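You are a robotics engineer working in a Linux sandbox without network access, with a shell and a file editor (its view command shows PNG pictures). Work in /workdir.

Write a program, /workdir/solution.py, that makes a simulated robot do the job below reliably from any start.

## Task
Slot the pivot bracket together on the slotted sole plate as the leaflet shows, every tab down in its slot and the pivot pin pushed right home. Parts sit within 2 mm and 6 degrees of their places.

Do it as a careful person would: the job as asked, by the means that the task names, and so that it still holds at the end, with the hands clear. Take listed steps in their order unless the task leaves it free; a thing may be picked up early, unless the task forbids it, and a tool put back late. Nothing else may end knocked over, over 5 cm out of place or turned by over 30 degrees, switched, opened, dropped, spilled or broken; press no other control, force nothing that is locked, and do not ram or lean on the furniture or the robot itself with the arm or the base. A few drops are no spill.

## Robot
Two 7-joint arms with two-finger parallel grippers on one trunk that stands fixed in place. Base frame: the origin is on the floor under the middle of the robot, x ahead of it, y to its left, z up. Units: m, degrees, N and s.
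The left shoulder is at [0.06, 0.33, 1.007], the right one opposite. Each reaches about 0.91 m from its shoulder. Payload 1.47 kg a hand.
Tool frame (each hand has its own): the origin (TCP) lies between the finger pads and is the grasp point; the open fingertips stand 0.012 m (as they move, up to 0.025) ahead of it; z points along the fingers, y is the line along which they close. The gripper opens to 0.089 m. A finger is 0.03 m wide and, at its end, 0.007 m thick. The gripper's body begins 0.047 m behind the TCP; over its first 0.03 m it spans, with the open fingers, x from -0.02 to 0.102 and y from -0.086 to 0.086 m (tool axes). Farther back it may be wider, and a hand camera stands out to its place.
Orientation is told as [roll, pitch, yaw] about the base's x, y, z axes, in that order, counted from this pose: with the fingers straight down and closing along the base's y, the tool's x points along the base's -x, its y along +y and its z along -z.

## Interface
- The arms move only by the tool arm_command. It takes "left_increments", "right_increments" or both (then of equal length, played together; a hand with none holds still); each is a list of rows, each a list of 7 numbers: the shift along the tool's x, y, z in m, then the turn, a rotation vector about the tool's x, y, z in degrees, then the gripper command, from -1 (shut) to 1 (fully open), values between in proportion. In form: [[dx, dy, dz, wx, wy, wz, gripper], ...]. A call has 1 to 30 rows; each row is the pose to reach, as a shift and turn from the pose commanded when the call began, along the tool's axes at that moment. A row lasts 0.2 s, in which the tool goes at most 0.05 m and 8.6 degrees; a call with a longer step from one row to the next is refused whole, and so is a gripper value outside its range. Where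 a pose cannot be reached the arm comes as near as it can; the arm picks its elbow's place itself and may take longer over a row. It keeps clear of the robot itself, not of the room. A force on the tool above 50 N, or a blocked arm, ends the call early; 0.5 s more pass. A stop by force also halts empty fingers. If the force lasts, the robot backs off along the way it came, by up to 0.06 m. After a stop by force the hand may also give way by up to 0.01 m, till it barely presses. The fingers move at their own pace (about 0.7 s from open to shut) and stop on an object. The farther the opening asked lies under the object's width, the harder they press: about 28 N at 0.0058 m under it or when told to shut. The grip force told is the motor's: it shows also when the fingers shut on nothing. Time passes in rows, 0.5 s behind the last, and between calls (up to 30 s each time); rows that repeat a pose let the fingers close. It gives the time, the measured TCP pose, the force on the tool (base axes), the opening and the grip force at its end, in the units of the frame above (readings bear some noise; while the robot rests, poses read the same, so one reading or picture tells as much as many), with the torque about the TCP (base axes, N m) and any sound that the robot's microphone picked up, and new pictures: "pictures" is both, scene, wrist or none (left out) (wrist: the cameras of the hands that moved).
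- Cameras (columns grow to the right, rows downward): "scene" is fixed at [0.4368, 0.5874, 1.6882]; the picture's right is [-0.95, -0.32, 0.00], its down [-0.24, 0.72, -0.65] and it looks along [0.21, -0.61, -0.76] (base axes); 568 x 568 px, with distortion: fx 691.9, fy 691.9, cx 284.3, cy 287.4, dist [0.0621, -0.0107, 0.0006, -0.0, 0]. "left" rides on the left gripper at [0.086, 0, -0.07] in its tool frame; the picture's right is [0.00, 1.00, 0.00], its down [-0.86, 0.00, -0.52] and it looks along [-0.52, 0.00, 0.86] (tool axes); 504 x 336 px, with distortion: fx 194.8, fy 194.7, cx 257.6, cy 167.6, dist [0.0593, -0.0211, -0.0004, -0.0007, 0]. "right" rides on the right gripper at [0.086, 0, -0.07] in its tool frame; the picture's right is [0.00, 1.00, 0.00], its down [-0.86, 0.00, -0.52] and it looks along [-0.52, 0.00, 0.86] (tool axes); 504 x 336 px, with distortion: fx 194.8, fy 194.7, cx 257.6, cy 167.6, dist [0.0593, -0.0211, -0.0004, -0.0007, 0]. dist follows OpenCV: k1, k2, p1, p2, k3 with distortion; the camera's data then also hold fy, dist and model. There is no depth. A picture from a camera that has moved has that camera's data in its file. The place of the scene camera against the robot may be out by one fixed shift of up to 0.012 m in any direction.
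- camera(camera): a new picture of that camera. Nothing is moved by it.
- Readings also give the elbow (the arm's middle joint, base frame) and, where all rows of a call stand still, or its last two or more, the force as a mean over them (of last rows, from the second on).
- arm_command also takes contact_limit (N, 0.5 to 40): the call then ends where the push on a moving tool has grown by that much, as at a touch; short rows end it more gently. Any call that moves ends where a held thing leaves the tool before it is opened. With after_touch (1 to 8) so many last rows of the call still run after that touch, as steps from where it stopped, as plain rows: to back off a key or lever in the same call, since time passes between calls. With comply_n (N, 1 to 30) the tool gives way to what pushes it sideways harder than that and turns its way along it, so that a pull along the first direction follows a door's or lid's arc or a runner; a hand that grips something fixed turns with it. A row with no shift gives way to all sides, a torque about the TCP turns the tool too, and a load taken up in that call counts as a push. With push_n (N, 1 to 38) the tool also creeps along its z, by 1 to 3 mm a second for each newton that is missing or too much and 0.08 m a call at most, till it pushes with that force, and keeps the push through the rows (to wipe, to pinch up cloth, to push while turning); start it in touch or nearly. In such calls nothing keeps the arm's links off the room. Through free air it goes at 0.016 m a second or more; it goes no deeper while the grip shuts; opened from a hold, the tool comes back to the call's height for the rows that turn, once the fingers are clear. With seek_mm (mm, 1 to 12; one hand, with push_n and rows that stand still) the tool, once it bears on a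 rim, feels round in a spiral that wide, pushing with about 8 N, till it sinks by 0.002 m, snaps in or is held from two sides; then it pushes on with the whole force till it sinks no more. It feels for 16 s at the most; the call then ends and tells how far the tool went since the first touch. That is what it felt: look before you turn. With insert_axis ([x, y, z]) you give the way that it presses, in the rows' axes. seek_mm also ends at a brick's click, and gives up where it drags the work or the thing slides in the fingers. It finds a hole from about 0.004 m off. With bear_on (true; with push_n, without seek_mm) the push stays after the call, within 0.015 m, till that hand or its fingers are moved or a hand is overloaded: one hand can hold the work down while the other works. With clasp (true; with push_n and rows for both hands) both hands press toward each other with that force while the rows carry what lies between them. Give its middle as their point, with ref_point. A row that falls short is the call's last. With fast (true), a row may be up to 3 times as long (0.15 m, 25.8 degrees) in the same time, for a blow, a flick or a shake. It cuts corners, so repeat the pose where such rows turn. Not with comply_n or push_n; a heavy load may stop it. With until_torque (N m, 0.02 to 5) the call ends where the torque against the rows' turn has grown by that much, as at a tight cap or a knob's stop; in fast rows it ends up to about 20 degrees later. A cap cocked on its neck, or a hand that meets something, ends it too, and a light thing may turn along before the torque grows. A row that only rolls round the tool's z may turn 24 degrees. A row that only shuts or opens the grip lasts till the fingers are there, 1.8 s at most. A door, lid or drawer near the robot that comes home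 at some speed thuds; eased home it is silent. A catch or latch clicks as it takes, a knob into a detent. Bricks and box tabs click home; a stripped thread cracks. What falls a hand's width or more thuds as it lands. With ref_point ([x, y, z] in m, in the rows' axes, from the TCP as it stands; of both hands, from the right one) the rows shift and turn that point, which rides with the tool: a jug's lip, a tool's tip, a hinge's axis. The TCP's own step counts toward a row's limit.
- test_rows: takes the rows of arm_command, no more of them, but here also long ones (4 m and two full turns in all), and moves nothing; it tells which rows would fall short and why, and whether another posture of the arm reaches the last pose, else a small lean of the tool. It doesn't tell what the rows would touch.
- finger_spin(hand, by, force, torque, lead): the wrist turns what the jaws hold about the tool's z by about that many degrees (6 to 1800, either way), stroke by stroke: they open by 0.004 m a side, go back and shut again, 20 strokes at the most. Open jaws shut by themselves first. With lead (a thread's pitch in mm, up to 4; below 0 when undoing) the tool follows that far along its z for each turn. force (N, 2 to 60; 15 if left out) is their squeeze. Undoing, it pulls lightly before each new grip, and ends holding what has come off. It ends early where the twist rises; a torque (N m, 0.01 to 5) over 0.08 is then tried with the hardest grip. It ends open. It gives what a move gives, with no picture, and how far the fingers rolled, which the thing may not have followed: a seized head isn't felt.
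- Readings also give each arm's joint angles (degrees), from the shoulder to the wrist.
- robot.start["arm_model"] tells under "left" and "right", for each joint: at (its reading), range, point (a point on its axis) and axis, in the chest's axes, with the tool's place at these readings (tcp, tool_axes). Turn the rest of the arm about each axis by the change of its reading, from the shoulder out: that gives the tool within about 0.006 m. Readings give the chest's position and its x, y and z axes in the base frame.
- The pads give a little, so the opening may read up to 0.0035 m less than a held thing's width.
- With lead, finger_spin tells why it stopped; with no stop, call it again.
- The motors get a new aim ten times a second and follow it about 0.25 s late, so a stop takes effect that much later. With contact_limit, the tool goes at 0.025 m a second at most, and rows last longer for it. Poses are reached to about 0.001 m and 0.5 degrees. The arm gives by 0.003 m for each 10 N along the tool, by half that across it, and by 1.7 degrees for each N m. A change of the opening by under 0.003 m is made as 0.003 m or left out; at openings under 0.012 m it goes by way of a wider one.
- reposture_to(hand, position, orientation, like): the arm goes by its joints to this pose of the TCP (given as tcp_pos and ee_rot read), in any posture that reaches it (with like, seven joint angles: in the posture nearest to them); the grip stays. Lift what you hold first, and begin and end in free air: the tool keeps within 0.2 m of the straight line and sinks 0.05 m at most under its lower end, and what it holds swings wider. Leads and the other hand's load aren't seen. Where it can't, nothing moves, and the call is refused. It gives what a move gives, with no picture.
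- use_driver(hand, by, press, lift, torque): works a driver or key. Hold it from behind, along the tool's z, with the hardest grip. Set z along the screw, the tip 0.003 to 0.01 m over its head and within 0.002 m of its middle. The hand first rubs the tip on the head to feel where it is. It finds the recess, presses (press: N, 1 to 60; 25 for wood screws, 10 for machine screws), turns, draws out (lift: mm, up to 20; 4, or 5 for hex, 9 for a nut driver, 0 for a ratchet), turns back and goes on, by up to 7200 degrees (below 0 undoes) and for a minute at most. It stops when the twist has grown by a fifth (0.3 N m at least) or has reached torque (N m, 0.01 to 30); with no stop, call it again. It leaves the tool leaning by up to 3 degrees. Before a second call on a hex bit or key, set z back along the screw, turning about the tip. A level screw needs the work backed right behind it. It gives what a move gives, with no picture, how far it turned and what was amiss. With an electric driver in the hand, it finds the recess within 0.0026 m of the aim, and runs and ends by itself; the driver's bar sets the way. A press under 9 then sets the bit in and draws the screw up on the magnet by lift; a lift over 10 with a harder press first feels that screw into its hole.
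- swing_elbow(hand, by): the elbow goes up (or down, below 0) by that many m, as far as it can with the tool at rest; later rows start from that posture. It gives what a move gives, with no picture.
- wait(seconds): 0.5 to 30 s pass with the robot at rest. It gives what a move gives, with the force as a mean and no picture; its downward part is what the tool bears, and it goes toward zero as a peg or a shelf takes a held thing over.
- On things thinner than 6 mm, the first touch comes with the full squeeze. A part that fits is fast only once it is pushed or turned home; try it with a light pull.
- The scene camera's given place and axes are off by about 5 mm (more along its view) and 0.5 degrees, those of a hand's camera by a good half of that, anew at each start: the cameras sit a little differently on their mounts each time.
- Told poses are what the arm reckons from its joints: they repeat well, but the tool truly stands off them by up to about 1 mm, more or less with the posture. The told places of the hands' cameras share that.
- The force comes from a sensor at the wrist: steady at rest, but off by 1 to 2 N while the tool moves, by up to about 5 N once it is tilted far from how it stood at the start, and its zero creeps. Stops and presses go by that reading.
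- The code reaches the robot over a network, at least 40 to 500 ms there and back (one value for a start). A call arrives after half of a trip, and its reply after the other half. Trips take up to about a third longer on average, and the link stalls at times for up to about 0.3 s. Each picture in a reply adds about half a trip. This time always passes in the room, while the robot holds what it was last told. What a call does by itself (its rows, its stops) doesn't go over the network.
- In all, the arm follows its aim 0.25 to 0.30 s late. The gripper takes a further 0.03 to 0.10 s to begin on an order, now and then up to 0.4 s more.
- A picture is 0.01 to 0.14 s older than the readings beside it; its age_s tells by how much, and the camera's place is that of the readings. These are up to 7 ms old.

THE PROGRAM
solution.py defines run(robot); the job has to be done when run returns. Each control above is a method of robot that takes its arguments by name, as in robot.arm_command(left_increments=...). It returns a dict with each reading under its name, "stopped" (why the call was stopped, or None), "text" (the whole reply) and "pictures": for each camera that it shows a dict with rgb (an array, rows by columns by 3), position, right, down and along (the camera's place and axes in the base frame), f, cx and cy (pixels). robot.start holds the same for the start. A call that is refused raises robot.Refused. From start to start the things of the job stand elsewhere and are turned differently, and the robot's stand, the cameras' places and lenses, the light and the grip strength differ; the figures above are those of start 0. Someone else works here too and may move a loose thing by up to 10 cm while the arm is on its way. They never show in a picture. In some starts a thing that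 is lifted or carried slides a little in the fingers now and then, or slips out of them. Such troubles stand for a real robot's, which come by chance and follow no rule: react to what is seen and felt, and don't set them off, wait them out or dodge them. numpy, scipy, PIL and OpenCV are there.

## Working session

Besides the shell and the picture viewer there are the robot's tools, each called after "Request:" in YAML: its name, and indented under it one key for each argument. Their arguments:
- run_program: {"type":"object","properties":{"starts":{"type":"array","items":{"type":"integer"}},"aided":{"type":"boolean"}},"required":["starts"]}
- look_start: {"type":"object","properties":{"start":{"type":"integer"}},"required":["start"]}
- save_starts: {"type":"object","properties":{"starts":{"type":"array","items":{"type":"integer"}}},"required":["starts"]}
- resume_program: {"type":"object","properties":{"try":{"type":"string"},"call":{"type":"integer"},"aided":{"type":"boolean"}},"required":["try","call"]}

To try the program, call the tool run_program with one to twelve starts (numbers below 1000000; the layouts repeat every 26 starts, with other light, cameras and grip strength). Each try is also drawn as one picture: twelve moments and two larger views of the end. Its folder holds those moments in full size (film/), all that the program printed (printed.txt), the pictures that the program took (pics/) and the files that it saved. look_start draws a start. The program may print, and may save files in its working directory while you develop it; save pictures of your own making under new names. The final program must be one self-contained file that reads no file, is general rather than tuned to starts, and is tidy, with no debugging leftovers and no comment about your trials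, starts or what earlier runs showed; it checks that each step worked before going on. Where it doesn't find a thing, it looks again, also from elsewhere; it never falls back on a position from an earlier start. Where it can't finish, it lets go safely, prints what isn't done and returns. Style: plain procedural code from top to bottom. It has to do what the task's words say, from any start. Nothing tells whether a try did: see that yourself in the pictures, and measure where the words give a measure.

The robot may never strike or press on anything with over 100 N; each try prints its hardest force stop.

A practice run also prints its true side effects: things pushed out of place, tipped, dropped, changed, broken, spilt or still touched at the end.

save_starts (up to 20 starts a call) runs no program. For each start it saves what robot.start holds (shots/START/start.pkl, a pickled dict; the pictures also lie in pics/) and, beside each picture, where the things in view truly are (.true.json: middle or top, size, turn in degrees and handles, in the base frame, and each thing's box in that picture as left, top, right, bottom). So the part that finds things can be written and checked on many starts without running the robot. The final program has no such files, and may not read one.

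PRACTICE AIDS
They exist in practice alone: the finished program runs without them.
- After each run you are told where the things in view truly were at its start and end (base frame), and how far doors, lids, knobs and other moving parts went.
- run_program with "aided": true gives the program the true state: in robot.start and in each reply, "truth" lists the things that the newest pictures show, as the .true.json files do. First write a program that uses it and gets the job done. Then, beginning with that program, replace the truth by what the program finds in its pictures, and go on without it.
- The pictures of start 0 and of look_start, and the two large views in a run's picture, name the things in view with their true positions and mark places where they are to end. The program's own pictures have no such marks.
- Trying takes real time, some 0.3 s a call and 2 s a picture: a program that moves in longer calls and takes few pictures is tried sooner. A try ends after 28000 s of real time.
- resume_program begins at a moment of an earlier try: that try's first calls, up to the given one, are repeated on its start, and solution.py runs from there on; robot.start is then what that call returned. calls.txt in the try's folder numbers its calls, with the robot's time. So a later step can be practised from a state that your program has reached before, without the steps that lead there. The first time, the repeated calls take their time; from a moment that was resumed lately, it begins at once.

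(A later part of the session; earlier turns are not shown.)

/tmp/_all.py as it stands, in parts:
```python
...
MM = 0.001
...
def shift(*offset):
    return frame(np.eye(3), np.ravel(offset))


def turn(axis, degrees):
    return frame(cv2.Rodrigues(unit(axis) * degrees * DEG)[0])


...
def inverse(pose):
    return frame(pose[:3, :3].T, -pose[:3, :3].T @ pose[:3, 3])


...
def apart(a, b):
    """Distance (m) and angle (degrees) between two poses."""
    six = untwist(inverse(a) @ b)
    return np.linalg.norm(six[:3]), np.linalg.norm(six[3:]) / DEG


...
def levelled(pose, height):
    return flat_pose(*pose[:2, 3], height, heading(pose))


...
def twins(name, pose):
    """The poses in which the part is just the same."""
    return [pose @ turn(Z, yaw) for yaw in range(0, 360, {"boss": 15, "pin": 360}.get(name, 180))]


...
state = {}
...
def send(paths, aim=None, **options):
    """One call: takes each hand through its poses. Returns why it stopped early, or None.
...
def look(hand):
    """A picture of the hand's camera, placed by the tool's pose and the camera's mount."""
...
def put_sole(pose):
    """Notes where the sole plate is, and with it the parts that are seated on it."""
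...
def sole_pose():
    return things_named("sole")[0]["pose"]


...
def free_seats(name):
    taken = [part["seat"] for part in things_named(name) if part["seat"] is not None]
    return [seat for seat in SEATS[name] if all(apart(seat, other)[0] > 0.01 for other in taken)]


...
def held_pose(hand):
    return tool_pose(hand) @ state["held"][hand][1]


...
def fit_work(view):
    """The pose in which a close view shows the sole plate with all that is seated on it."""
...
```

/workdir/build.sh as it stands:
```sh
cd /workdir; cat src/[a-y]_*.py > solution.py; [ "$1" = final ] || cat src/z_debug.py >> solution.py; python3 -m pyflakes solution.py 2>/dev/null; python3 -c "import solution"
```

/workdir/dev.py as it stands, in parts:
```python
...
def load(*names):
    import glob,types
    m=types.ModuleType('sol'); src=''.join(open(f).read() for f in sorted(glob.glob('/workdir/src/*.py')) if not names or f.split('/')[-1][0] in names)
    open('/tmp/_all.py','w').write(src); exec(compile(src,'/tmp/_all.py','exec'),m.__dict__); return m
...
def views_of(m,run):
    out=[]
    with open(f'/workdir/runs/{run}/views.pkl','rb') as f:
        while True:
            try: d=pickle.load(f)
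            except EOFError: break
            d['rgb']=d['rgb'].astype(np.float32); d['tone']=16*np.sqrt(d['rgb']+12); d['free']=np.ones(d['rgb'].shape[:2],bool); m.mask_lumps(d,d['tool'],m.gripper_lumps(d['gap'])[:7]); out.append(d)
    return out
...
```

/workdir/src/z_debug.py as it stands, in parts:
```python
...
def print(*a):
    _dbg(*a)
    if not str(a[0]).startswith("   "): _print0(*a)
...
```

```bash
cd /workdir && cat > q.py <<'E'
from dev import *
m=load(*'abcdefghy')
V=views_of(m,'024_start6')
last=None
for k,v in enumerate(V):
    b=sorted((tuple(np.round(t['centre'],3)),t.get('tilt')) for t in v['truth'] or [] if 'boss' in t['name'])
    if v['t']>300: print(k,round(v['t']),v['hand'][0],[h[0] for h in v['held'].values()],[(tuple(map(float,c)),t) for c,t in b])
E
python3 q.py; grep -n ">>" runs/024_start6/log.txt | head
```

```text
31 300 r [] [((0.545, -0.038, 0.75), 0), ((0.563, 0.036, 0.75), 0), ((0.604, -0.128, 0.751), 0), ((0.611, 0.057, 0.751), 0)]
32 316 l [] [((0.554, -0.101, 0.75), 0), ((0.563, 0.036, 0.75), 0), ((0.604, -0.128, 0.751), 0), ((0.611, 0.057, 0.751), 0)]
33 320 l [] [((0.554, -0.101, 0.75), 0), ((0.563, 0.036, 0.75), 0), ((0.604, -0.128, 0.751), 0), ((0.611, 0.057, 0.751), 0)]
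34 323 l [] [((0.554, -0.101, 0.75), 0), ((0.563, 0.036, 0.75), 0), ((0.604, -0.128, 0.751), 0), ((0.611, 0.057, 0.751), 0)]
35 326 l [] [((0.554, -0.101, 0.75), 0), ((0.563, 0.036, 0.75), 0), ((0.604, -0.128, 0.751), 0), ((0.611, 0.057, 0.751), 0)]
36 334 r [] [((0.554, -0.101, 0.75), 0), ((0.563, 0.036, 0.75), 0), ((0.604, -0.128, 0.751), 0), ((0.611, 0.057, 0.751), 0)]
37 337 r [] [((0.554, -0.101, 0.75), 0), ((0.563, 0.036, 0.75), 0), ((0.604, -0.128, 0.751), 0), ((0.611, 0.057, 0.751), 0)]
38 342 r [] [((0.554, -0.101, 0.75), 0), ((0.563, 0.036, 0.75), 0), ((0.604, -0.128, 0.751), 0), ((0.611, 0.057, 0.751), 0)]
39 345 r [] [((0.554, -0.101, 0.75), 0), ((0.563, 0.036, 0.75), 0), ((0.604, -0.128, 0.751), 0), ((0.611, 0.057, 0.751), 0)]
40 350 r [] [((0.554, -0.101, 0.75), 0), ((0.563, 0.036, 0.75), 0), ((0.604, -0.128, 0.751), 0), ((0.611, 0.057, 0.751), 0)]
41 353 r [] [((0.554, -0.101, 0.75), 0), ((0.563, 0.036, 0.75), 0), ((0.604, -0.128, 0.751), 0), ((0.611, 0.057, 0.751), 0)]
42 357 r [] [((0.554, -0.101, 0.75), 0), ((0.563, 0.036, 0.75), 0), ((0.604, -0.128, 0.751), 0), ((0.611, 0.057, 0.751), 0)]
43 375 r [] [((0.554, -0.101, 0.75), 0), ((0.563, 0.036, 0.75), 0), ((0.604, -0.128, 0.751), 0), ((0.611, 0.057, 0.751), 0)]
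44 386 r ['boss'] [((0.563, 0.036, 0.75), 0), ((0.604, -0.128, 0.751), 0), ((0.611, 0.057, 0.751), 0), ((0.708, -0.132, 0.762), 0)]
45 398 r [] [((0.563, 0.036, 0.75), 0), ((0.604, -0.128, 0.751), 0), ((0.611, 0.057, 0.751), 0), ((0.708, -0.131, 0.751), 0)]
46 408 l [] [((0.563, 0.036, 0.75), 0), ((0.604, -0.128, 0.751), 0), ((0.611, 0.057, 0.751), 0), ((0.708, -0.131, 0.751), 0)]
47 420 l ['boss'] [((0.604, -0.128, 0.751), 0), ((0.611, 0.057, 0.751), 0), ((0.708, -0.131, 0.751), 0), ((0.714, 0.054, 0.762), 0)]
48 432 l [] [((0.555, 0.557, 0.752), 90), ((0.715, 0.054, 0.751), 0), ((0.993, 0.102, 0.752), 90), ((1.125, 1.719, 0.012), 90)]
49 438 l [] [((0.555, 0.557, 0.752), 90), ((0.715, 0.054, 0.751), 0), ((0.993, 0.102, 0.752), 90), ((1.125, 1.719, 0.012), 90)]
50 452 l ['long rib'] [((0.555, 0.557, 0.752), 90), ((0.715, 0.054, 0.751), 0), ((0.993, 0.102, 0.752), 90), ((1.125, 1.719, 0.012), 90)]
51 463 l [] [((0.555, 0.557, 0.752), 90), ((0.715, 0.054, 0.751), 0), ((0.993, 0.102, 0.752), 90), ((1.125, 1.719, 0.012), 90)]
52 468 l [] [((0.555, 0.557, 0.752), 90), ((0.715, 0.054, 0.751), 0), ((0.993, 0.102, 0.752), 90), ((1.125, 1.719, 0.012), 90)]
53 482 l ['long rib'] [((0.555, 0.557, 0.752), 90), ((0.715, 0.054, 0.751), 0), ((0.993, 0.102, 0.752), 90), ((1.125, 1.719, 0.012), 90)]
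54 494 l [] [((0.555, 0.557, 0.752), 90), ((0.715, 0.054, 0.751), 0), ((0.993, 0.102, 0.752), 90), ((1.125, 1.719, 0.012), 90)]
55 499 l [] [((0.555, 0.557, 0.752), 90), ((0.715, 0.054, 0.751), 0), ((0.993, 0.102, 0.752), 90), ((1.125, 1.719, 0.012), 90)]
56 514 l ['cross rib'] [((0.555, 0.557, 0.752), 90), ((0.715, 0.054, 0.751), 0), ((0.993, 0.102, 0.752), 90), ((1.125, 1.719, 0.012), 90)]
57 539 l [] [((0.555, 0.557, 0.752), 90), ((0.715, 0.054, 0.751), 0), ((0.993, 0.102, 0.752), 90), ((1.125, 1.719, 0.012), 90)]
58 545 l [] [((0.555, 0.557, 0.752), 90), ((0.715, 0.054, 0.751), 0), ((0.993, 0.102, 0.752), 90), ((1.125, 1.719, 0.012), 90)]
59 562 l ['cross rib'] [((0.555, 0.557, 0.752), 90), ((0.715, 0.054, 0.751), 0), ((0.993, 0.102, 0.752), 90), ((1.125, 1.719, 0.012), 90)]
60 586 l [] [((0.555, 0.557, 0.752), 90), ((0.715, 0.054, 0.751), 0), ((0.993, 0.102, 0.752), 90), ((1.125, 1.719, 0.012), 90)]
61 599 r [] [((0.555, 0.557, 0.752), 90), ((0.715, 0.054, 0.751), 0), ((0.993, 0.102, 0.752), 90), ((1.125, 1.719, 0.012), 90)]
62 615 r ['deck'] [((0.555, 0.557, 0.752), 90), ((0.715, 0.054, 0.751), 0), ((0.993, 0.102, 0.752), 90), ((1.125, 1.719, 0.012), 90)]
63 625 r [] [((0.555, 0.557, 0.752), 90), ((0.715, 0.054, 0.751), 0), ((0.993, 0.102, 0.752), 90), ((1.125, 1.719, 0.012), 90)]
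64 637 r [] [((0.555, 0.557, 0.752), 90), ((0.715, 0.054, 0.751), 0), ((0.993, 0.102, 0.752), 90), ((1.125, 1.719, 0.012), 90)]
65 653 r ['cheek'] [((0.555, 0.557, 0.752), 90), ((0.715, 0.054, 0.751), 0), ((0.993, 0.102, 0.752), 90), ((1.125, 1.719, 0.012), 90)]
66 690 r [] [((0.555, 0.557, 0.752), 90), ((0.715, 0.054, 0.751), 0), ((0.993, 0.102, 0.752), 90), ((1.125, 1.719, 0.012), 90)]
67 700 r [] [((0.555, 0.557, 0.752), 90), ((0.715, 0.054, 0.751), 0), ((0.993, 0.102, 0.752), 90), ((1.125, 1.719, 0.012), 90)]
68 715 r ['cheek'] [((0.555, 0.557, 0.752), 90), ((0.715, 0.054, 0.751), 0), ((0.993, 0.102, 0.752), 90), ((1.125, 1.719, 0.012), 90)]
69 743 r [] [((0.555, 0.557, 0.752), 90), ((0.715, 0.054, 0.751), 0), ((0.993, 0.102, 0.752), 90), ((1.125, 1.719, 0.012), 90)]
70 754 r [] [((0.555, 0.557, 0.752), 90), ((0.715, 0.054, 0.751), 0), ((0.993, 0.102, 0.752), 90), ((1.125, 1.719, 0.012), 90)]
71 767 r ['pin'] [((0.555, 0.557, 0.752), 90), ((0.715, 0.054, 0.751), 0), ((0.993, 0.102, 0.752), 90), ((1.125, 1.719, 0.012), 90)]
72 806 r [] [((0.555, 0.557, 0.752), 90), ((0.715, 0.054, 0.751), 0), ((0.993, 0.102, 0.752), 90), ((1.125, 1.719, 0.012), 90)]
59:         >> stopped in row 1 (left hand) the force on the tool changed by as much as was asked; the commanded pose now lies on the row's line, as far along as the tool got
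62:         >> stopped in row 1 (right hand) the force on the tool changed by as much as was asked; the commanded pose now lies on the row's line, as far along as the tool got
246:         >> heard thud, thud, thud, thud
```

```bash
cd /workdir && sed -n 222,262p runs/024_start6/log.txt | cut -c1-200; sed -n '/^ *42[0-9]/p' runs/024_start6/calls.txt | head -3; grep -c . runs/024_start6/calls.txt
```

```text
       396.4 r n2 [ 0.709 -0.131  0.773] e[-0.6  0.1 -1.7] a0.0 F[0.1, -0.4, 0.4] T[0.07, 0.01, 0.0] w35.5 q7 5 el-0.26 s0.603  
       398.1 r n3 [ 0.708 -0.131  0.816] e[-0.4 -0.1 -0.3] a0.1 F[-0.2, -0.6, 0.3] T[0.1, -0.03, -0.01] w35.5 q7 5 el-0.26 s0.605  
      look #45 right
   seat fit boss 0.95 64 [ 0.04  0.25 -1.24  0.06  1.14 -0.  ]
   == boss left [0.564 0.036 0.745] tilt 10 to [0.716 0.052 0.746]
       403.3 r n15 [ 0.44 -0.3   0.99] e[-0.7  1.4  0.3] a0.3 F[0.3, -0.5, 0.1] T[0.09, 0.04, -0.01] w35.5 q7 0 el-0.33 s0.382  
       408.5 l n15 [0.562 0.037 0.824] e[-0.7 -0.4 -0.6] a0.2 F[0.1, -0.4, -0.1] T[0.08, 0.01, 0.02] w88.8 q7 3 el0.26 s0.466  
      look #46 left
   part fit boss 0.74 82 [ 0.59  0.14 -0.17  0.    0.    0.  ]
       410.3 l n2 [0.562 0.037 0.809] e[0.1 0.1 0.1] a0.1 F[0.2, -0.3, -0.3] T[0.04, 0.03, 0.0] w36.0 q7 4 el0.25 s0.465  
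       412.6 l n2 [0.562 0.037 0.774] e[-0.1  0.6  0.2] a0.1 F[0.2, -0.5, 0.1] T[0.08, 0.04, 0.01] w36.0 q7 4 el0.24 s0.464 {'contact_limit': 6} 
       414.1 l n2 [0.562 0.037 0.775] e[ 0.8 -0.6  0.5] a0.1 F[0.6, -0.2, 0.7] T[0.05, 0.04, 0.0] w23.2 q7 4 el0.24 s0.463  
   carry rise 0 end 0 len 182 of 152 2
       415.7 l n3 [0.563 0.037 0.787] e[-0.8  0.3 -0.5] a0.1 F[0.1, -0.4, -1.1] T[0.06, 0.01, 0.01] w23.2 q7 4 el0.25 s0.464  
       417.8 l n6 [ 0.644 -0.005  0.787] e[-0.2 -0.3 -0.4] a0.4 F[0.1, -0.3, -1.2] T[0.05, 0.0, 0.01] w23.2 q7 9 el0.22 s0.555  
       419.9 l n6 [0.714 0.053 0.787] e[ 0.1  1.5 -0.1] a0.4 F[-0.4, -0.2, -1.2] T[0.03, -0.07, 0.01] w23.2 q7 8 el0.23 s0.592  
      look #47 left
   held fit boss 0.74 44 [-1.81  0.01 -2.12 -0.01  1.5   0.  ]
   sole fit 0.82 322 [ 0.44 -0.59 -0.11  0.05  0.02  0.16]
      feel 0 [-0.5  0.7 10.9 -0.1  0.1  0.2] [0. 0. 0.] [0. 0. 0.]
      feel 0 [ 0.4 -0.5  8.3 -0.1 -0.   0.2] [0.3 0.2 0.8] [-0.03  0.08 -0.01]
      feel 0 [ 0.1 -0.1  5.8 -0.1  0.1 -0.3] [0.3 0.2 0.3] [-0.02  0.06 -0.01]
      feel 0 [-0.4 -0.5  3.2  0.4 -0.2  0.2] [1.3 0.3 0.8] [-0.02  0.11 -0.01]
      feel 0 [-0.6  0.5  0.2 -0.1  0.1 -0.3] [-0.   0.4  0.4] [ 0.03  0.09 -0.  ]
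         >> heard thud, thud, thud, thud
      feel 1 [-0.3  0.4 -0.1  0.   0.1 -0.2] [-2.8  2.1  3.4] [-0.03  0.1  -0.01]
      feel 2 [-0.3  0.5 -0.1  0.1  0.   0.3] [-2.5  2.   4.2] [-0.04  0.03 -0.02]
      feel 3 [-0.2  0.4 -0.1  0.  -0.1  0.3] [-1.7  1.4  5.8] [-0.01  0.1  -0.  ]
   in boss left 10 s [-0.25  0.54 -0.1   0.   -0.1   0.25]
       430.9 l n2 [0.714 0.054 0.776] e[-1.5  0.9 -2.5] a0.0 F[0.1, -0.2, -0.4] T[0.04, -0.01, 0.01] w35.5 q7 8 el0.23 s0.592  
       432.4 l n3 [0.712 0.055 0.819] e[ 0.1  0.3 -0.6] a0.1 F[0.1, -0.5, -0.6] T[0.09, 0.0, 0.01] w35.5 q7 8 el0.23 s0.591  
      look #48 left
   seat fit boss 0.8 80 [-0.22  0.92  0.47 -0.5   0.19  0.  ]
   == long rib left [0.71  0.195 0.751] tilt 5 to [ 0.638 -0.036  0.746]
       437.7 l n17 [0.71  0.196 0.841] e[ 1.  -0.5 -0.3] a0.1 F[0.4, 0.0, -0.1] T[0.02, 0.06, 0.01] w88.8 q7 -74 el0.32 s0.589  
      look #49 left
   part fit long rib 0.81 293 [-0.18  0.24 -0.47  0.   -0.   -0.  ]
       439.5 l n2 [0.711 0.196 0.826] e[-0.1 -0.3  0.4] a0.4 F[0.1, -0.3, -0.2] T[0.05, 0.01, 0.0] w15.6 q7 -74 el0.32 s0.588  
       441.8 l n2 [0.711 0.196 0.791] e[-0.1  0.7 -0.1] a0.4 F[-0.1, 0.0, -0.2] T[0.02, -0.01, 0.01] w15.6 q7 -74 el0.32 s0.585 {'contact_limit': 6} 
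       443.3 l n2 [0.71  0.197 0.791] e[-0.1 -0.2  0.4] a0.4 F[-0.3, -0.1, 0.3] T[0.09, 0.05, 0.0] w4.8 q7 -74 el0.32 s0.583  
   carry rise 12 end 26 len 242 of 243 2
420 764.9 s arm_command
421 767.2 s arm_command
422 767.6 s camera
459
```

```bash
cd /workdir && cat > q.py <<'E'
from dev import *
m=load(*'abcdefghy')
V=views_of(m,'024_start6')
for k in (26,27,28,29,30,31,43,44,45,46,47,48,49,50,51):
    v=V[k]
    print(k,round(v['t']),[(t['centre'],t['yaw'],t.get('tilt')) for t in v['truth'] if 'sole' in t['name']],[t['centre'] for t in v['truth'] if 'boss' in t['name'] and abs(t['centre'][2]-.751)<.0007])
print(V[47]['truth'][0])
E
python3 q.py; grep -h ">> heard" runs/02[2-4]*/log.txt | sort | uniq -c;  grep -l ">> heard" runs/02[0-4]*/log.txt
```

```text
26 234 [([0.66, -0.037, 0.743], -92.0, 0)] []
27 245 [([0.66, -0.037, 0.743], -92.0, 0)] [[0.611, 0.057, 0.751]]
28 262 [([0.66, -0.037, 0.743], -92.0, 0)] [[0.611, 0.057, 0.751]]
29 277 [([0.66, -0.037, 0.743], -92.0, 0)] [[0.611, 0.057, 0.751]]
30 289 [([0.66, -0.037, 0.743], -92.0, 0)] [[0.604, -0.128, 0.751], [0.611, 0.057, 0.751]]
31 300 [([0.66, -0.037, 0.743], -92.0, 0)] [[0.604, -0.128, 0.751], [0.611, 0.057, 0.751]]
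43 375 [([0.66, -0.037, 0.743], -92.0, 0)] [[0.604, -0.128, 0.751], [0.611, 0.057, 0.751]]
44 386 [([0.66, -0.037, 0.743], -92.0, 0)] [[0.604, -0.128, 0.751], [0.611, 0.057, 0.751]]
45 398 [([0.66, -0.037, 0.743], -92.0, 0)] [[0.604, -0.128, 0.751], [0.611, 0.057, 0.751], [0.708, -0.131, 0.751]]
46 408 [([0.66, -0.037, 0.743], -92.0, 0)] [[0.604, -0.128, 0.751], [0.611, 0.057, 0.751], [0.708, -0.131, 0.751]]
47 420 [([0.66, -0.037, 0.743], -92.0, 0)] [[0.604, -0.128, 0.751], [0.611, 0.057, 0.751], [0.708, -0.131, 0.751]]
48 432 [([0.66, -0.037, 0.743], -91.0, 0)] [[0.715, 0.054, 0.751]]
49 438 [([0.66, -0.037, 0.743], -91.0, 0)] [[0.715, 0.054, 0.751]]
50 452 [([0.66, -0.037, 0.743], -91.0, 0)] [[0.715, 0.054, 0.751]]
51 463 [([0.66, -0.037, 0.743], -91.0, 0)] [[0.715, 0.054, 0.751]]
{'name': 'slotted sole plate', 'centre': [0.66, -0.037, 0.743], 'size': [0.22, 0.14, 0.006], 'yaw': -92.0, 'tilt': 0, 'foot_top_z': [0.74, 0.746]}
      1          >> heard thud
      1          >> heard thud, thud
      1          >> heard thud, thud, thud, thud
runs/020_start0/log.txt
runs/022_start5/log.txt
runs/024_start13/log.txt
runs/024_start6/log.txt
```

```bash
cd /workdir && echo == 15; grep -n -B14 "TROUBLE 271" runs/024_start15/log.txt | cut -c1-200; echo == 7; grep -n -B9 "TROUBLE 709" runs/024_start7/log.txt | cut -c1-200; echo == 1; grep -B8 "TROUBLE 317" runs/024_start1/log.txt | cut -c1-160; grep "still pin" runs/024_start{1,10}/log.txt; echo == 10;  grep -B3 "TROUBLE 228" runs/024_start10/log.txt | cut -c1-160; grep "==" runs/024_start10/log.txt; echo == 9; grep -B7 "TROUBLE" runs/024_start9/log.txt | cut -c1-160
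```

```text
== 15
164-   still deck 0.84 1340 [ 0.03 -0.34  0.09  0.31  0.13 -0.03]
165-   still cheek 0.89 309 [-0.22 -0.14 -0.3  -0.15 -0.14  0.06]
166-   still cheek 0.87 390 [ 0.03 -0.27  0.41 -0.03 -0.36 -0.24]
167-   still pin 0.77 477 [ 0.14  0.23 -1.04 -0.   -0.81  0.61]
168-   still boss 0.82 234 [ 0.14 -0.52 -1.03 -0.3  -0.38  0.  ]
169-   still boss 0.85 320 [-0.96  0.54 -0.94  0.48  0.48 -0.  ]
170-   still boss 0.84 389 [-1.17  0.02 -0.82 -0.29  0.05  0.  ]
171-       266.1 r n7 [ 0.506 -0.218  0.843] e[-0.1 -0.2  0.1] a0.3 F[0.3, 0.1, 0.0] T[-0.01, 0.05, -0.01] w88.7 q7 0 el-0.31 s0.393  
172-      look #39 right
173-       268.9 r n10 [ 0.454 -0.192  0.809] e[ 1.2  0.5 -0. ] a0.4 F[0.2, -0.6, -0.2] T[0.05, 0.01, 0.02] w88.7 q7 100 el-0.29 s0.250  
174-      look #40 right
175-       271.8 r n8 [ 0.449 -0.232  0.788] e[ 6.7 40.5 23.7] a32.0 F[0.2, -0.3, 0.2] T[0.03, 0.04, -0.01] w88.7 q7 95 el-0.45 s0.202  stopped in row 3 (right hand): the arm was blocked (forearm on s
176-         >> the right forearm leant on something, up to 56 N 
177-         >> stopped in row 3 (right hand) the arm was blocked (forearm on something outside); the commanded pose is now the measured one
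178:TROUBLE 271.8 a move was cut short (stopped in row 3 (right hand): the arm was blocked (forearm on something outside))
== 7
647-   in cheek right 15 s [ 0.18  0.07 -0.09  0.1  -0.1   0.02]
648-       703.7 r n2 [0.653 0.05  0.834] e[-0.2 -0.1 -0.1] a0.2 F[0.7, -0.3, -0.1] T[0.05, 0.07, 0.0] w15.9 q7 32 el-0.16 s0.579  
649-       704.9 r n3 [0.653 0.05  0.879] e[-0.7 -0.9 -2.3] a0.4 F[0.7, -0.2, -0.7] T[0.02, 0.05, -0.01] w15.9 q7 32 el-0.16 s0.585  
650-      look #68 right
651-   seat fit cheek 0.81 158 [-0.04  0.25  0.44  0.17  0.91 -0.3 ]
652-   == pin right [ 0.584 -0.262  0.763] tilt 0 to [0.655 0.007 0.821]
653-       709.5 r n17 [ 0.44  -0.3    0.989] e[16.2 27.2 -9.4] a2.0 F[0.7, -0.3, -0.2] T[0.03, 0.09, -0.01] w88.8 q7 10 el-0.38 s0.382  stopped in row 17 (right hand): the arm was blocked; the comman
654-         >> the right forearm leant on something, up to 24 N 
655-         >> stopped in row 17 (right hand) the arm was blocked; the commanded pose is now the measured one
656:TROUBLE 709.5 a move was cut short (stopped in row 17 (right hand): the arm was blocked)
== 1
         >> left hand out of reach, approached as far as the arm can row 1 (row 1: the arm is stretched; short by 0.021 m and 3.0 degrees)
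      look #43 left
   part fit boss 0.84 12 [-0.57  0.22 -0.02  0.   -0.   -0.  ]
       314.9 l n7 [0.79  0.061 0.811] e[-197.1  -55.5    9.1] a26.3 F[0.1, 0.5, 1.1] T[-0.06, 0.04, -0.01] w35.6 q7 156 el0.18 s0.605  
         >> left hand out of reach, approached as far as the arm can row 1 (row 1: the arm is stretched; short by 0.031 m and 4.0 degrees)
       315.7 l n6 [0.79  0.061 0.776] e[-195.5  -54.7   43.4] a26.3 F[0.3, 0.8, 1.2] T[-0.09, 0.08, -0.03] w35.6 q7 156 el0.18 s0.607 {'contact_limit': 6} 
         >> left hand out of reach, approached as far as the arm can row 1 (row 1: the arm is stretched; short by 0.032 m and 4.0 degrees)
       317.1 l n2 [0.595 0.007 0.82 ] e[0.6 0.  0.7] a0.2 F[0.5, 1.0, 1.0] T[-0.13, 0.11, -0.03] w0.0 q7 157 el0.18 s0.500  
TROUBLE 317.1 the fingers missed the boss
runs/024_start1/log.txt:   still pin 0.51 273 [-0.32 -0.49  1.69  0.    0.44 -0.26]
runs/024_start1/log.txt:   still pin 0.49 273 [-0.39  0.83  2.61  0.    0.35  0.49]
runs/024_start1/log.txt:   still pin 0.36 252 [ 1.92 -0.82 -0.09 -0.   -0.18 -0.58]
runs/024_start10/log.txt:   still pin 0.68 392 [-2.98  1.04  0.11 -0.   -1.13  0.27]
== 10
       228.7 r n10 [ 0.556 -0.209  0.823] e[ 0.7 -0.3 -0.1] a0.4 F[0.0, -0.2, 0.2] T[0.02, -0.01, 0.01] w88.7 q7 0 el-0.30 s0.439  
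      look #30 right
   part fit boss 0.0 76 [ 0. -0. -0.  0.  0. -0.]
TROUBLE 228.7 the boss is not where it was
   == boss left [0.557 0.156 0.745] tilt 5 to [ 0.559 -0.072  0.746]
   == boss right [ 0.572 -0.271  0.745] tilt 5 to [ 0.621 -0.244  0.746]
   == boss right [ 0.556 -0.209  0.745] tilt 0 to [ 0.719 -0.209  0.746]
== 9
      feel 0 [ 0.  -0.3  0.3 -0.1 -0.1 -0.1] [ 0.1 -0.2  0.8] [ 0.01 -0.06  0.01]
      feel 1 [ 0.  -0.3  0.3  0.1 -0.1 -0.2] [-0.3  0.4  5.2] [-0.06  0.04 -0.  ]
   in cheek right 15 s [ 0.13 -0.57  0.31 -0.2  -0.1  -0.11]
       529.6 r n2 [ 0.636 -0.048  0.834] e[-0.3 -0.2 -1.6] a0.0 F[0.4, -0.1, -0.9] T[0.04, 0.06, -0.01] w16.0 q7 30 el-0.21 s0.533  
       531.0 r n4 [ 0.635 -0.048  0.877] e[ 0.3 -0.4  0.8] a0.0 F[0.4, -0.1, -0.8] T[0.02, 0.05, -0.01] w16.0 q7 30 el-0.22 s0.540  
      look #56 right
   seat fit cheek 0.82 151 [ 0.53 -0.56  4.65  0.48  1.03 -0.4 ]
TROUBLE 531.0 the cheek does not seem to sit right
```

View /workdir/runs/024_start15/film.png

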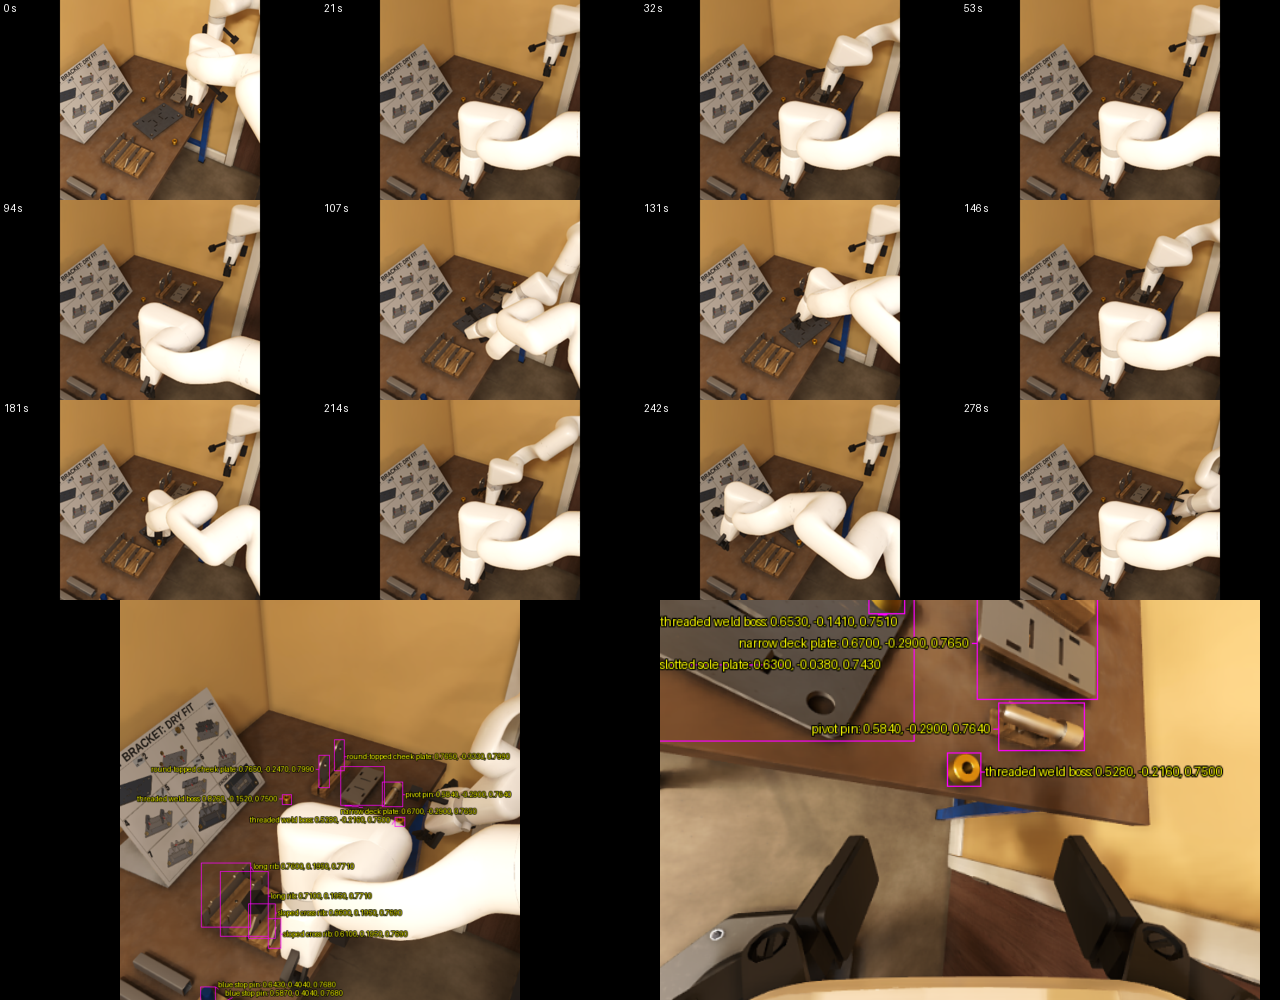

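```bash
cd /workdir && cat > q.py <<'E'
import re,glob,pickle,numpy as np
O={2:.05,5:.05,7:.05,1:-.05,4:-.05,8:-.05,14:-.05,10:-.1}
for f in sorted(glob.glob('runs/02[34]*/log.txt')):
    s=int(f.split('start')[1].split('/')[0]); rows=[]; ctx='survey'
    smin=9; q7=0; err=0
    for l in open(f):
        if l.startswith('   =='): ctx=' '.join(l.split()[1:3])
        if l.startswith('TROUBLE'): ctx='trouble'
        m=re.match(r'\s+([\d.]+) ([lr]) n\d+ (\[.*?\]) e\[(.*?)\].*q7 (-?\d+) el(-?[\d.]+) s([\d.]+)',l)
        if m:
            smin=min(smin,float(m[7])); q7=max(q7,abs(int(m[5]))); e=np.abs(np.array(m[4].split(),float)).max(); 
            if 'stopped' not in l: err=max(err,e)
            if m[2]=='r': rows.append((float(m[6]),ctx,m[3],m[5]))
    rows.sort(); print(s,O.get(s,0),'smin',smin,'q7',q7,'err',err,rows[0],[r for r in rows if r[1]!=rows[0][1]][:1])
st=pickle.load(open('shots/0/start.pkl','rb')); A=st['arm_model']['right']
for k in A: print(k,np.round(A[k],3).tolist() if not isinstance(A[k],str) else A[k])
E
python3 q.py
```

```text
3 0 smin 0.287 q7 97 err 6.8 (-0.38, 'long rib', '[ 0.488 -0.095  0.796]', '-45') [(-0.38, 'pin right', '[ 0.44 -0.3   0.99]', '7')]
5 0.05 smin 0.27 q7 176 err 5.6 (-0.34, 'boss left', '[ 0.44 -0.3   0.99]', '0') [(-0.34, 'boss right', '[ 0.44 -0.3   0.99]', '-175')]
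0 0 smin 0.323 q7 144 err 6.4 (-0.39, 'long rib', '[ 0.524 -0.083  0.8  ]', '-48') [(-0.38, 'pin right', '[ 0.44 -0.3   0.99]', '8')]
1 -0.05 smin 0.27 q7 163 err 211.1 (-0.35, 'survey', '[ 0.682 -0.149  0.9  ]', '-91') [(-0.34, 'boss right', '[ 0.44 -0.3   0.99]', '0')]
10 -0.1 smin 0.242 q7 175 err 5.8 (-0.36, 'survey', '[ 0.705 -0.19   0.9  ]', '-90') [(-0.34, 'boss right', '[ 0.62  -0.245  0.786]', '-53')]
11 0 smin 0.227 q7 159 err 6.6 (-0.38, 'pin right', '[ 0.44 -0.3   0.99]', '7') [(-0.35, 'cheek right', '[ 0.44 -0.3   0.99]', '2')]
12 0 smin 0.31 q7 173 err 6.1 (-0.39, 'long rib', '[ 0.517 -0.101  0.799]', '-45') [(-0.39, 'pin right', '[ 0.44  -0.3    0.989]', '9')]
13 0 smin 0.27 q7 97 err 6.2 (-0.35, 'cheek right', '[ 0.44 -0.3   0.99]', '3') [(-0.34, 'boss right', '[ 0.44 -0.3   0.99]', '0')]
14 -0.05 smin 0.336 q7 120 err 6.0 (-0.46, 'boss right', '[ 0.556 -0.129  0.764]', '-112') [(-0.36, 'pin right', '[ 0.44  -0.3    0.989]', '4')]
15 0 smin 0.202 q7 100 err 6.4 (-0.45, 'trouble', '[ 0.449 -0.232  0.788]', '95') [(-0.34, 'boss left', '[ 0.44 -0.3   0.99]', '0')]
4 -0.05 smin 0.312 q7 99 err 6.4 (-0.37, 'cheek right', '[ 0.44 -0.3   0.99]', '6') [(-0.36, 'deck right', '[ 0.44 -0.3   0.99]', '4')]
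6 0 smin 0.301 q7 175 err 5.4 (-0.38, 'pin right', '[ 0.44 -0.3   0.99]', '7') [(-0.34, 'boss left', '[ 0.44 -0.3   0.99]', '0')]
7 0.05 smin 0.28 q7 151 err 6.4 (-0.38, 'pin right', '[ 0.44  -0.3    0.989]', '10') [(-0.38, 'trouble', '[ 0.44  -0.3    0.989]', '8')]
9 0 smin 0.346 q7 98 err 6.7 (-0.37, 'trouble', '[ 0.44 -0.3   0.99]', '4') [(-0.35, 'pin right', '[ 0.44 -0.3   0.99]', '2')]
at [40.0, -31.93, -21.2, 129.05, -11.19, 81.31, -156.48]
range [[-175.0, 175.0], [-116.0, 118.0], [-175.0, 175.0], [-3.0, 181.0], [-175.0, 175.0], [-95.0, 178.0], [-175.0, 175.0]]
point [[0.06, -0.33, 0.0], [0.06, -0.33, 0.0], [-0.059, -0.43, 0.249], [-0.015, -0.417, 0.275], [0.312, -0.292, 0.298], [0.312, -0.292, 0.298], [0.382, -0.261, 0.201]]
axis [[0.0, 0.0, 1.0], [-0.643, 0.766, 0.0], [-0.405, -0.34, 0.849], [-0.364, 0.912, 0.191], [0.906, 0.394, -0.152], [-0.399, 0.917, -0.001], [-0.0, -0.001, -1.0]]Traceback (most recent call last):
  File "/workdir/q.py", line 16, in <module>
    for k in A: print(k,np.round(A[k],3).tolist() if not isinstance(A[k],str) else A[k])
                        ~~~~~~~~^^^^^^^^
    return _wrapfunc(a, 'round', decimals=decimals, out=out)
    return _wrapit(obj, method, *args, **kwds)
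    result = getattr(arr, method)(*args, **kwds)
numpy._core._exceptions._UFuncOutputCastingError: Cannot cast ufunc 'multiply' output from dtype('float64') to dtype('bool') with casting rule 'same_kind'
```

```bash
cd /workdir && for r in 023_start5 024_start1 024_start10 024_start6 024_start12; do echo == $r; grep -n -E "q7 -?1[5-7][0-9]" -B2 runs/$r/log.txt | grep -v look | head -5 | cut -c1-150 | sed 's/F\[.*T\[[^]]*\]//'; done; cat runs/024_start1/calls.txt | sed -n 1,12p
```

```text
== 023_start5
119-  inspect [ 0.534 -0.028  0.744] 0 0.84 233
120-   == boss right [ 0.534 -0.028  0.745] tilt 5 to [ 0.71  -0.08   0.746]
121:       207.9 r n13 [ 0.44 -0.3   0.99] e[-2.2  0.   0.7] a0.5  w88.8 q7 -176 el-0.33 s0.382  
122:       208.7 r n1 [ 0.44 -0.3   0.99] e[-0.1  0.4  0. ] a0.2  w88.8 q7 -175 el-0.34 s0.382  
== 024_start1
180-  inspect [0.574 0.035 0.744] 3 0.75 234
181-   == boss left [0.574 0.035 0.745] tilt 10 to [ 0.573 -0.006  0.746]
182:       292.9 l n8 [0.572 0.037 0.825] e[ 0.6 -0.6 -1.2] a0.4  w88.8 q7 162 el0.18 s0.475  
184-   part fit boss 0.7 80 [ 0.05  0.16 -0.06 -0.   -0.   -0.  ]
185:       294.1 l n2 [0.572 0.037 0.81 ] e[-0.3  0.2  0.3] a0.3  w36.0 q7 159 el0.18 s0.474  
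== 024_start10
173-  inspect [ 0.538 -0.284  0.744] 1 0.83 237
174:       275.8 r n10 [ 0.44 -0.3   0.99] e[ 0.3 -1.6  0.2] a0.3  w88.7 q7 -175 el-0.34 s0.382  
== 024_start6
198-  inspect [ 0.554 -0.101  0.745] 2 0.82 233
199-   == boss right [ 0.554 -0.101  0.745] tilt 0 to [ 0.709 -0.132  0.746]
200:       365.2 r n12 [ 0.44 -0.3   0.99] e[ 0.  -1.2 -0.2] a0.3  w88.8 q7 -175 el-0.34 s0.382  
== 024_start12
157-  inspect [0.607 0.075 0.746] 2 0.8 236
158-   == boss right [ 0.616 -0.183  0.744] tilt 0 to [ 0.652 -0.132  0.745]
159:       273.3 l n12 [0.44  0.36  0.989] e[ 0.  -0.5  0.1] a0.5  w88.3 q7 173 el0.32 s0.382  
1 3.6 s reposture_to
2 7.5 s reposture_to
3 9.5 s arm_command
4 9.6 s camera
5 12.1 s arm_command
6 12.2 s camera
7 14.6 s arm_command
8 14.7 s camera
9 17.3 s arm_command
10 17.4 s camera
11 20.7 s arm_command
12 21.6 s reposture_to
```

```bash
cd /workdir && cat mkres.py; cat xlib.py | head -30; awk '$2>415 && $2<425' runs/024_start6/calls.txt
```

```text
"""usage: mkres.py RUN LOOK snippet.py  -> solution.py that restores the state of that look and runs snippet's run2()"""
import sys,pickle,base64,os,numpy as np
run,k=sys.argv[1],int(sys.argv[2])
V=[]
with open(f'/workdir/runs/{run}/views.pkl','rb') as f:
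    while True:
        try: V.append(pickle.load(f))
        except EOFError: break
v=V[k]; mount={}
for w in V[:k+1]: mount[w['hand']]=np.linalg.inv(w['tool'])@w['pose']
for w in V[16:]: mount[w['hand']]=np.linalg.inv(w['tool'])@w['pose']
n=int(run.split('start')[1])
st=pickle.load(open(f'/workdir/shots/{n%26}/start.pkl','rb'))
S=dict(things=v['things'],bench=v['bench'],mount=mount,held=v['held'],arm_model=st['arm_model'],opening=v.get('opening'),extra=v.get('extra',{}))
os.system('sh /workdir/build.sh')
open('/workdir/solution.py','a').write('''
import base64
_S=_pk.loads(base64.b64decode(%r))
def run(robot):
    robot.start.setdefault("arm_model", _S["arm_model"]); robot.start.setdefault("chest position", [0,0,1.007])
    for h in HANDS:
        if h+"_tcp_pos" not in robot.start: robot.start.update(robot.wait(seconds=0.5))
    begin(robot)
    state.update(things=_S["things"], bench=_S["bench"], mount=_S["mount"], **_S["extra"])
    state["side_fence"] = min(thing["pose"][1, 3] - (0.19 if thing["name"] == "deck" else 0.07) for thing in state["things"])
    for h in HANDS: state["opening"][h] = _S["opening"][h] if _S["opening"] else finger_gap(h)
    for h,(n,q) in _S["held"].items():
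        c=[t for t in things_named(n) if t["seat"] is None]
        state["held"][h]=(next((t for t in c if t.get("in hand")), c[0]),q); state["opening"][h]=0
    run2()
'''%base64.b64encode(pickle.dumps(S))+open(sys.argv[3]).read())
t=v['t']; best=None
for line in open(f'/workdir/runs/{run}/calls.txt'):
    p=line.split()
    if 'camera' in line and p and p[0].rstrip(':.').isdigit():
        print(line.strip()[:90]) if any(abs(float(x)-t)<2.5 for x in __import__('re').findall(r'\d+\.\d+',line)[:1]) else None
import numpy as np, cv2, pickle
from scipy.spatial.transform import Rotation as Rot
R0=np.diag([-1.,1.,-1.])
S={}
def rpy(r,p,y): return Rot.from_euler('xyz',[r,p,y],degrees=True).as_matrix()@R0
def begin(robot):
    S['robot']=robot; S['last']=robot.start; S['grip']={'left':1.,'right':1.}; S['log']=[]
def pose(h):
    r=S['last']; return np.array(r[h+'_tcp_pos']),rpy(*r[h+'_ee_rot'])
def rows_to(h,p,R,g,step=0.04,ang=7.):
    p0,Ra=pose(h); d=Ra.T@(np.array(p)-p0); w=Rot.from_matrix(Ra.T@R).as_rotvec(degrees=True)
    n=int(max(1,np.ceil(np.linalg.norm(d)/step),np.ceil(np.linalg.norm(w)/ang)))
    return [list(d*k/n)+list(w*k/n)+[g] for k in range(1,n+1)]
def move(h,p,R,g=None,step=0.04,ang=7.,**kw):
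    if g is not None: S['grip'][h]=g
    while True:
        rows=rows_to(h,p,R,S['grip'][h],step,ang)
        S['last']=r=S['robot'].arm_command(**{h+'_increments':rows[:30]},**kw)
        if len(rows)<=30 or r['stopped']: break
    q,Q=pose(h)
    print('move',h,np.round(p,4),'err mm',np.round((q-p)*1e3,1),'deg',np.round(Rot.from_matrix(Q@R.T).as_rotvec(degrees=True),1),'F',r[h+'_force'],'w',r[h+'_gripper_width'],r['stopped'],r[h+'_joint angles'],'t',r['t'])
    return r
def snap(cam,tag):
    r=S['robot'].camera(camera=cam); p=dict(r['pictures'][cam]); p['tag']=tag; p['keys']=list(r); p['last']={k:v for k,v in S['last'].items() if k not in ('pictures','text','truth')}
    if cam!='scene': p['tcp']=pose(cam)
    p['truth']=r.get('truth')
    S['log'].append(p); pickle.dump(S['log'],open('pics.pkl','wb')); return p
CAM=np.array([0.086,0,-0.07])
def unit(v): v=np.array(v,float); return v/np.linalg.norm(v)
def look(h,target,along,down,dist,tag,**kw):
192 415.7 s arm_command
193 417.8 s arm_command
194 419.9 s arm_command
195 420.3 s camera
196 421.6 s arm_command
197 422.7 s arm_command
198 423.9 s arm_command
```

```bash
cd /workdir && cat > s1.py <<'E'
def run2():
    hand="left"; part,in_hand=state["held"][hand]
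    seat=free_seats("boss")[0]
    put_sole(levelled(fit_work(look(hand)), sole_pose()[2,3]))
    goal=sole_pose()@seat
    goal=min(twins("boss",goal),key=lambda g:apart(g,held_pose(hand))[1])
    T=lambda x,y,z,a=0,b=0: shift(x*MM,y*MM,z*MM)@goal@turn(X,a)@turn(Y,b)@inverse(in_hand)
    rng=np.random.default_rng(1)
    send({hand:[T(0,0,z) for z in np.arange(10,1.5,-0.5)]})
    print("start",state["reading"]["left_force"])
    def heard(): return state["reading"].get("heard")
    for name,prof,n in (("gentle",[1.2,.8,.4,0,-.4,-.8,-1.2,-1.6,-2,-2.4,-2.8,-2.8,0,2,2],40),("fast",[3,3,3,3,0,-2.8,-2.8,-2.8,0,3],60)):
        for k in range(n):
            rows=[]
            for j in range(30//len(prof)):
                x,y=rng.normal(0,.3,2); a,b=rng.normal(0,.2,2)
                rows+=[T(x,y,z,a,b) for z in prof]
            s=send({hand:rows})
            if heard() or s: print(name,k,heard(),s); return
        print(name,"no event",state["reading"]["left_force"])
    for k in range(20):
        s=send({hand:[T(4*np.sin(j/30*2*np.pi)*(k%2),4*np.sin(j/30*2*np.pi)*(1-k%2),0.5) for j in range(30)]})
        if heard() or s: print("slide",k,heard(),s); return
    print("slide no event")
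E
python3 mkres.py 024_start6 47 s1.py
```

```text
195 420.3 s camera
```

Request:
resume_program:
  try: "024_start6"
  call: 195
  aided: true

```text
start 6: the program ran to its end; ended at 474 s after 9 calls; force stops 0; side effects: ram boss on the floor; ram boss is still touched; picture: runs/025_start6/film.png
truly, at the start (base frame, m): slotted sole plate middle [0.676, -0.064, 0.743], turned -92.0 degrees; long rib middle [0.71, 0.195, 0.771], turned -90.0 degrees; sloped cross rib middle [0.61, 0.195, 0.769], turned -90.0 degrees; round-topped cheek plate middle [0.765, -0.247, 0.799], turned -90.0 degrees; long rib middle [0.76, 0.195, 0.771], turned -90.0 degrees; sloped cross rib middle [0.66, 0.195, 0.769], turned -90.0 degrees; round-topped cheek plate middle [0.765, -0.333, 0.799], turned -90.0 degrees; narrow deck plate middle [0.67, -0.29, 0.765], turned -90.0 degrees; threaded weld boss middle [0.543, 0.166, 0.75], turned -3.0 degrees; threaded weld boss middle [0.566, -0.144, 0.75], turned -179.0 degrees; threaded weld boss middle [0.545, -0.038, 0.75], turned 2.0 degrees; threaded weld boss middle [0.563, 0.036, 0.75], turned 74.0 degrees; pivot pin middle [0.584, -0.29, 0.764], turned 0.0 degrees
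truly, at the end (base frame, m): slotted sole plate middle [0.66, -0.037, 0.743], turned -92.0 degrees; long rib middle [0.71, 0.195, 0.771], turned -90.0 degrees; sloped cross rib middle [0.61, 0.201, 0.769], turned -90.0 degrees; round-topped cheek plate middle [0.765, -0.247, 0.799], turned -90.0 degrees; long rib middle [0.76, 0.195, 0.771], turned -90.0 degrees; sloped cross rib middle [0.66, 0.195, 0.769], turned -90.0 degrees; round-topped cheek plate middle [0.767, -0.333, 0.799], turned -90.0 degrees; narrow deck plate middle [0.67, -0.29, 0.765], turned -90.0 degrees; threaded weld boss middle [0.469, -0.051, 0.012], turned 67.0 degrees; threaded weld boss middle [0.583, 0.032, 0.753], turned 93.0 degrees; threaded weld boss middle [0.631, -0.364, 0.75], turned -131.0 degrees; threaded weld boss middle [0.715, 0.053, 0.754], turned 87.0 degrees; pivot pin middle [0.584, -0.29, 0.764], turned 0.0 degrees; bracket leaflet middle [0.965, -0.189, 0.873], turned -82.0 degrees; short frame tube middle [0.76, 0.401, 0.752], turned 0.0 degrees; blue stop pin middle [0.643, 0.404, 0.768], turned -90.0 degrees
start [0.1, -0.4, -1.1]
gentle 6 thud, thud, thud None
```

```bash
cd /workdir && cat > s0.py <<'E'
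def setup():
    global hand,T,rng,heard
    hand="left"; part,in_hand=state["held"][hand]
    seat=free_seats("boss")[0]
    put_sole(levelled(fit_work(look(hand)), sole_pose()[2,3]))
    goal=sole_pose()@seat
    goal=min(twins("boss",goal),key=lambda g:apart(g,held_pose(hand))[1])
    T=lambda x,y,z,a=0,b=0: shift(x*MM,y*MM,z*MM)@goal@turn(X,a)@turn(Y,b)@inverse(in_hand)
    rng=np.random.default_rng(2)
    heard=lambda: state["reading"].get("heard")
def phase(name,n,rows):
    fs=[]
    for k in range(n):
        s=send({hand:rows(k)}); fs.append(state["reading"]["left_force"])
        if heard() or s: print(name,k,heard(),s,fs[-3:]); return True
    print(name,"no event",np.abs(fs).max(0))
E
cat s0.py > s1.py; cat >> s1.py <<'E'
def run2():
    setup()
    send({hand:[T(0,0,z) for z in np.arange(10,2.4,-0.5)]})
    if phase("walls",30,lambda k:[T(0.7*np.cos(j*.6+k),0.7*np.sin(j*.6+k),2.5+np.sin(j*.3)) for j in range(30)]): return
    send({hand:[T(0,0,z) for z in np.arange(2.5,-2,-0.25)]})
    if phase("pressed still",15,lambda k:[T(0,0,-2)]*30): return
    if phase("pressed varying",30,lambda k:[T(0,0,-2+np.sin(j*2*np.pi/10)) for j in range(30)]): return
    if phase("centred taps",30,lambda k:[T(0,0,2.5*np.cos(j*2*np.pi/10)) for j in range(30)]): return
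E
python3 mkres.py 024_start6 47 s1.py
```

```text
195 420.3 s camera
```

Request:
resume_program:
  try: "024_start6"
  call: 195

```text
start 6: the program ran to its end; ended at 467 s after 8 calls; force stops 0; side effects: ram boss on the floor; ram boss is still touched; picture: runs/026_start6/film.png
truly, at the start (base frame, m): slotted sole plate middle [0.676, -0.064, 0.743], turned -92.0 degrees; long rib middle [0.71, 0.195, 0.771], turned -90.0 degrees; sloped cross rib middle [0.61, 0.195, 0.769], turned -90.0 degrees; round-topped cheek plate middle [0.765, -0.247, 0.799], turned -90.0 degrees; long rib middle [0.76, 0.195, 0.771], turned -90.0 degrees; sloped cross rib middle [0.66, 0.195, 0.769], turned -90.0 degrees; round-topped cheek plate middle [0.765, -0.333, 0.799], turned -90.0 degrees; narrow deck plate middle [0.67, -0.29, 0.765], turned -90.0 degrees; threaded weld boss middle [0.543, 0.166, 0.75], turned -3.0 degrees; threaded weld boss middle [0.566, -0.144, 0.75], turned -179.0 degrees; threaded weld boss middle [0.545, -0.038, 0.75], turned 2.0 degrees; threaded weld boss middle [0.563, 0.036, 0.75], turned 74.0 degrees; pivot pin middle [0.584, -0.29, 0.764], turned 0.0 degrees
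truly, at the end (base frame, m): slotted sole plate middle [0.658, -0.036, 0.743], turned -93.0 degrees; long rib middle [0.71, 0.195, 0.771], turned -90.0 degrees; sloped cross rib middle [0.61, 0.195, 0.769], turned -90.0 degrees; round-topped cheek plate middle [0.765, -0.247, 0.799], turned -90.0 degrees; long rib middle [0.76, 0.195, 0.771], turned -90.0 degrees; sloped cross rib middle [0.66, 0.195, 0.769], turned -90.0 degrees; round-topped cheek plate middle [0.765, -0.333, 0.799], turned -90.0 degrees; narrow deck plate middle [0.67, -0.29, 0.765], turned -90.0 degrees; threaded weld boss middle [0.718, -0.534, 0.012], turned 52.0 degrees; threaded weld boss middle [0.611, 0.058, 0.751], turned 178.0 degrees; threaded weld boss middle [0.704, -0.13, 0.754], turned 117.0 degrees; threaded weld boss middle [0.714, 0.053, 0.754], turned 88.0 degrees; pivot pin middle [0.584, -0.29, 0.764], turned 0.0 degrees; bracket leaflet middle [0.965, -0.189, 0.873], turned -82.0 degrees; short frame tube middle [0.76, 0.401, 0.752], turned 0.0 degrees; blue stop pin middle [0.643, 0.404, 0.768], turned -90.0 degrees
walls 5 thud, thud, thud, thud None [[0.5, -0.9, -0.4], [1.4, -1.9, -0.5], [0.1, 0.2, -0.9]]
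```

```bash
cd /workdir && cat s0.py > s1.py; cat >> s1.py <<'E'
def run2():
    setup()
    send({hand:[T(0,0,z) for z in (12,14,14)]})
    # outside the plate's short edge, flange level with the plate
    send({hand:[T(-20*s,40*s,14) for s in np.linspace(.1,1,10)]+[T(-20,40,14)]*2})
    send({hand:[T(-20-3*s,40,14) for s in np.linspace(.1,1,5)]})
    send({hand:[T(-52,40,z) for z in (14,14,14,10,7,4,2,1,1)]})
    y=40
    for k in range(12):
        s=send({hand:[T(-52,40-(k*30+j)*0.1,0.7) for j in range(30)]})
        print(k,state["reading"]["left_force"],heard(),s)
        if heard() or s: break
E
python3 mkres.py 024_start6 47 s1.py
```

```text
195 420.3 s camera
```

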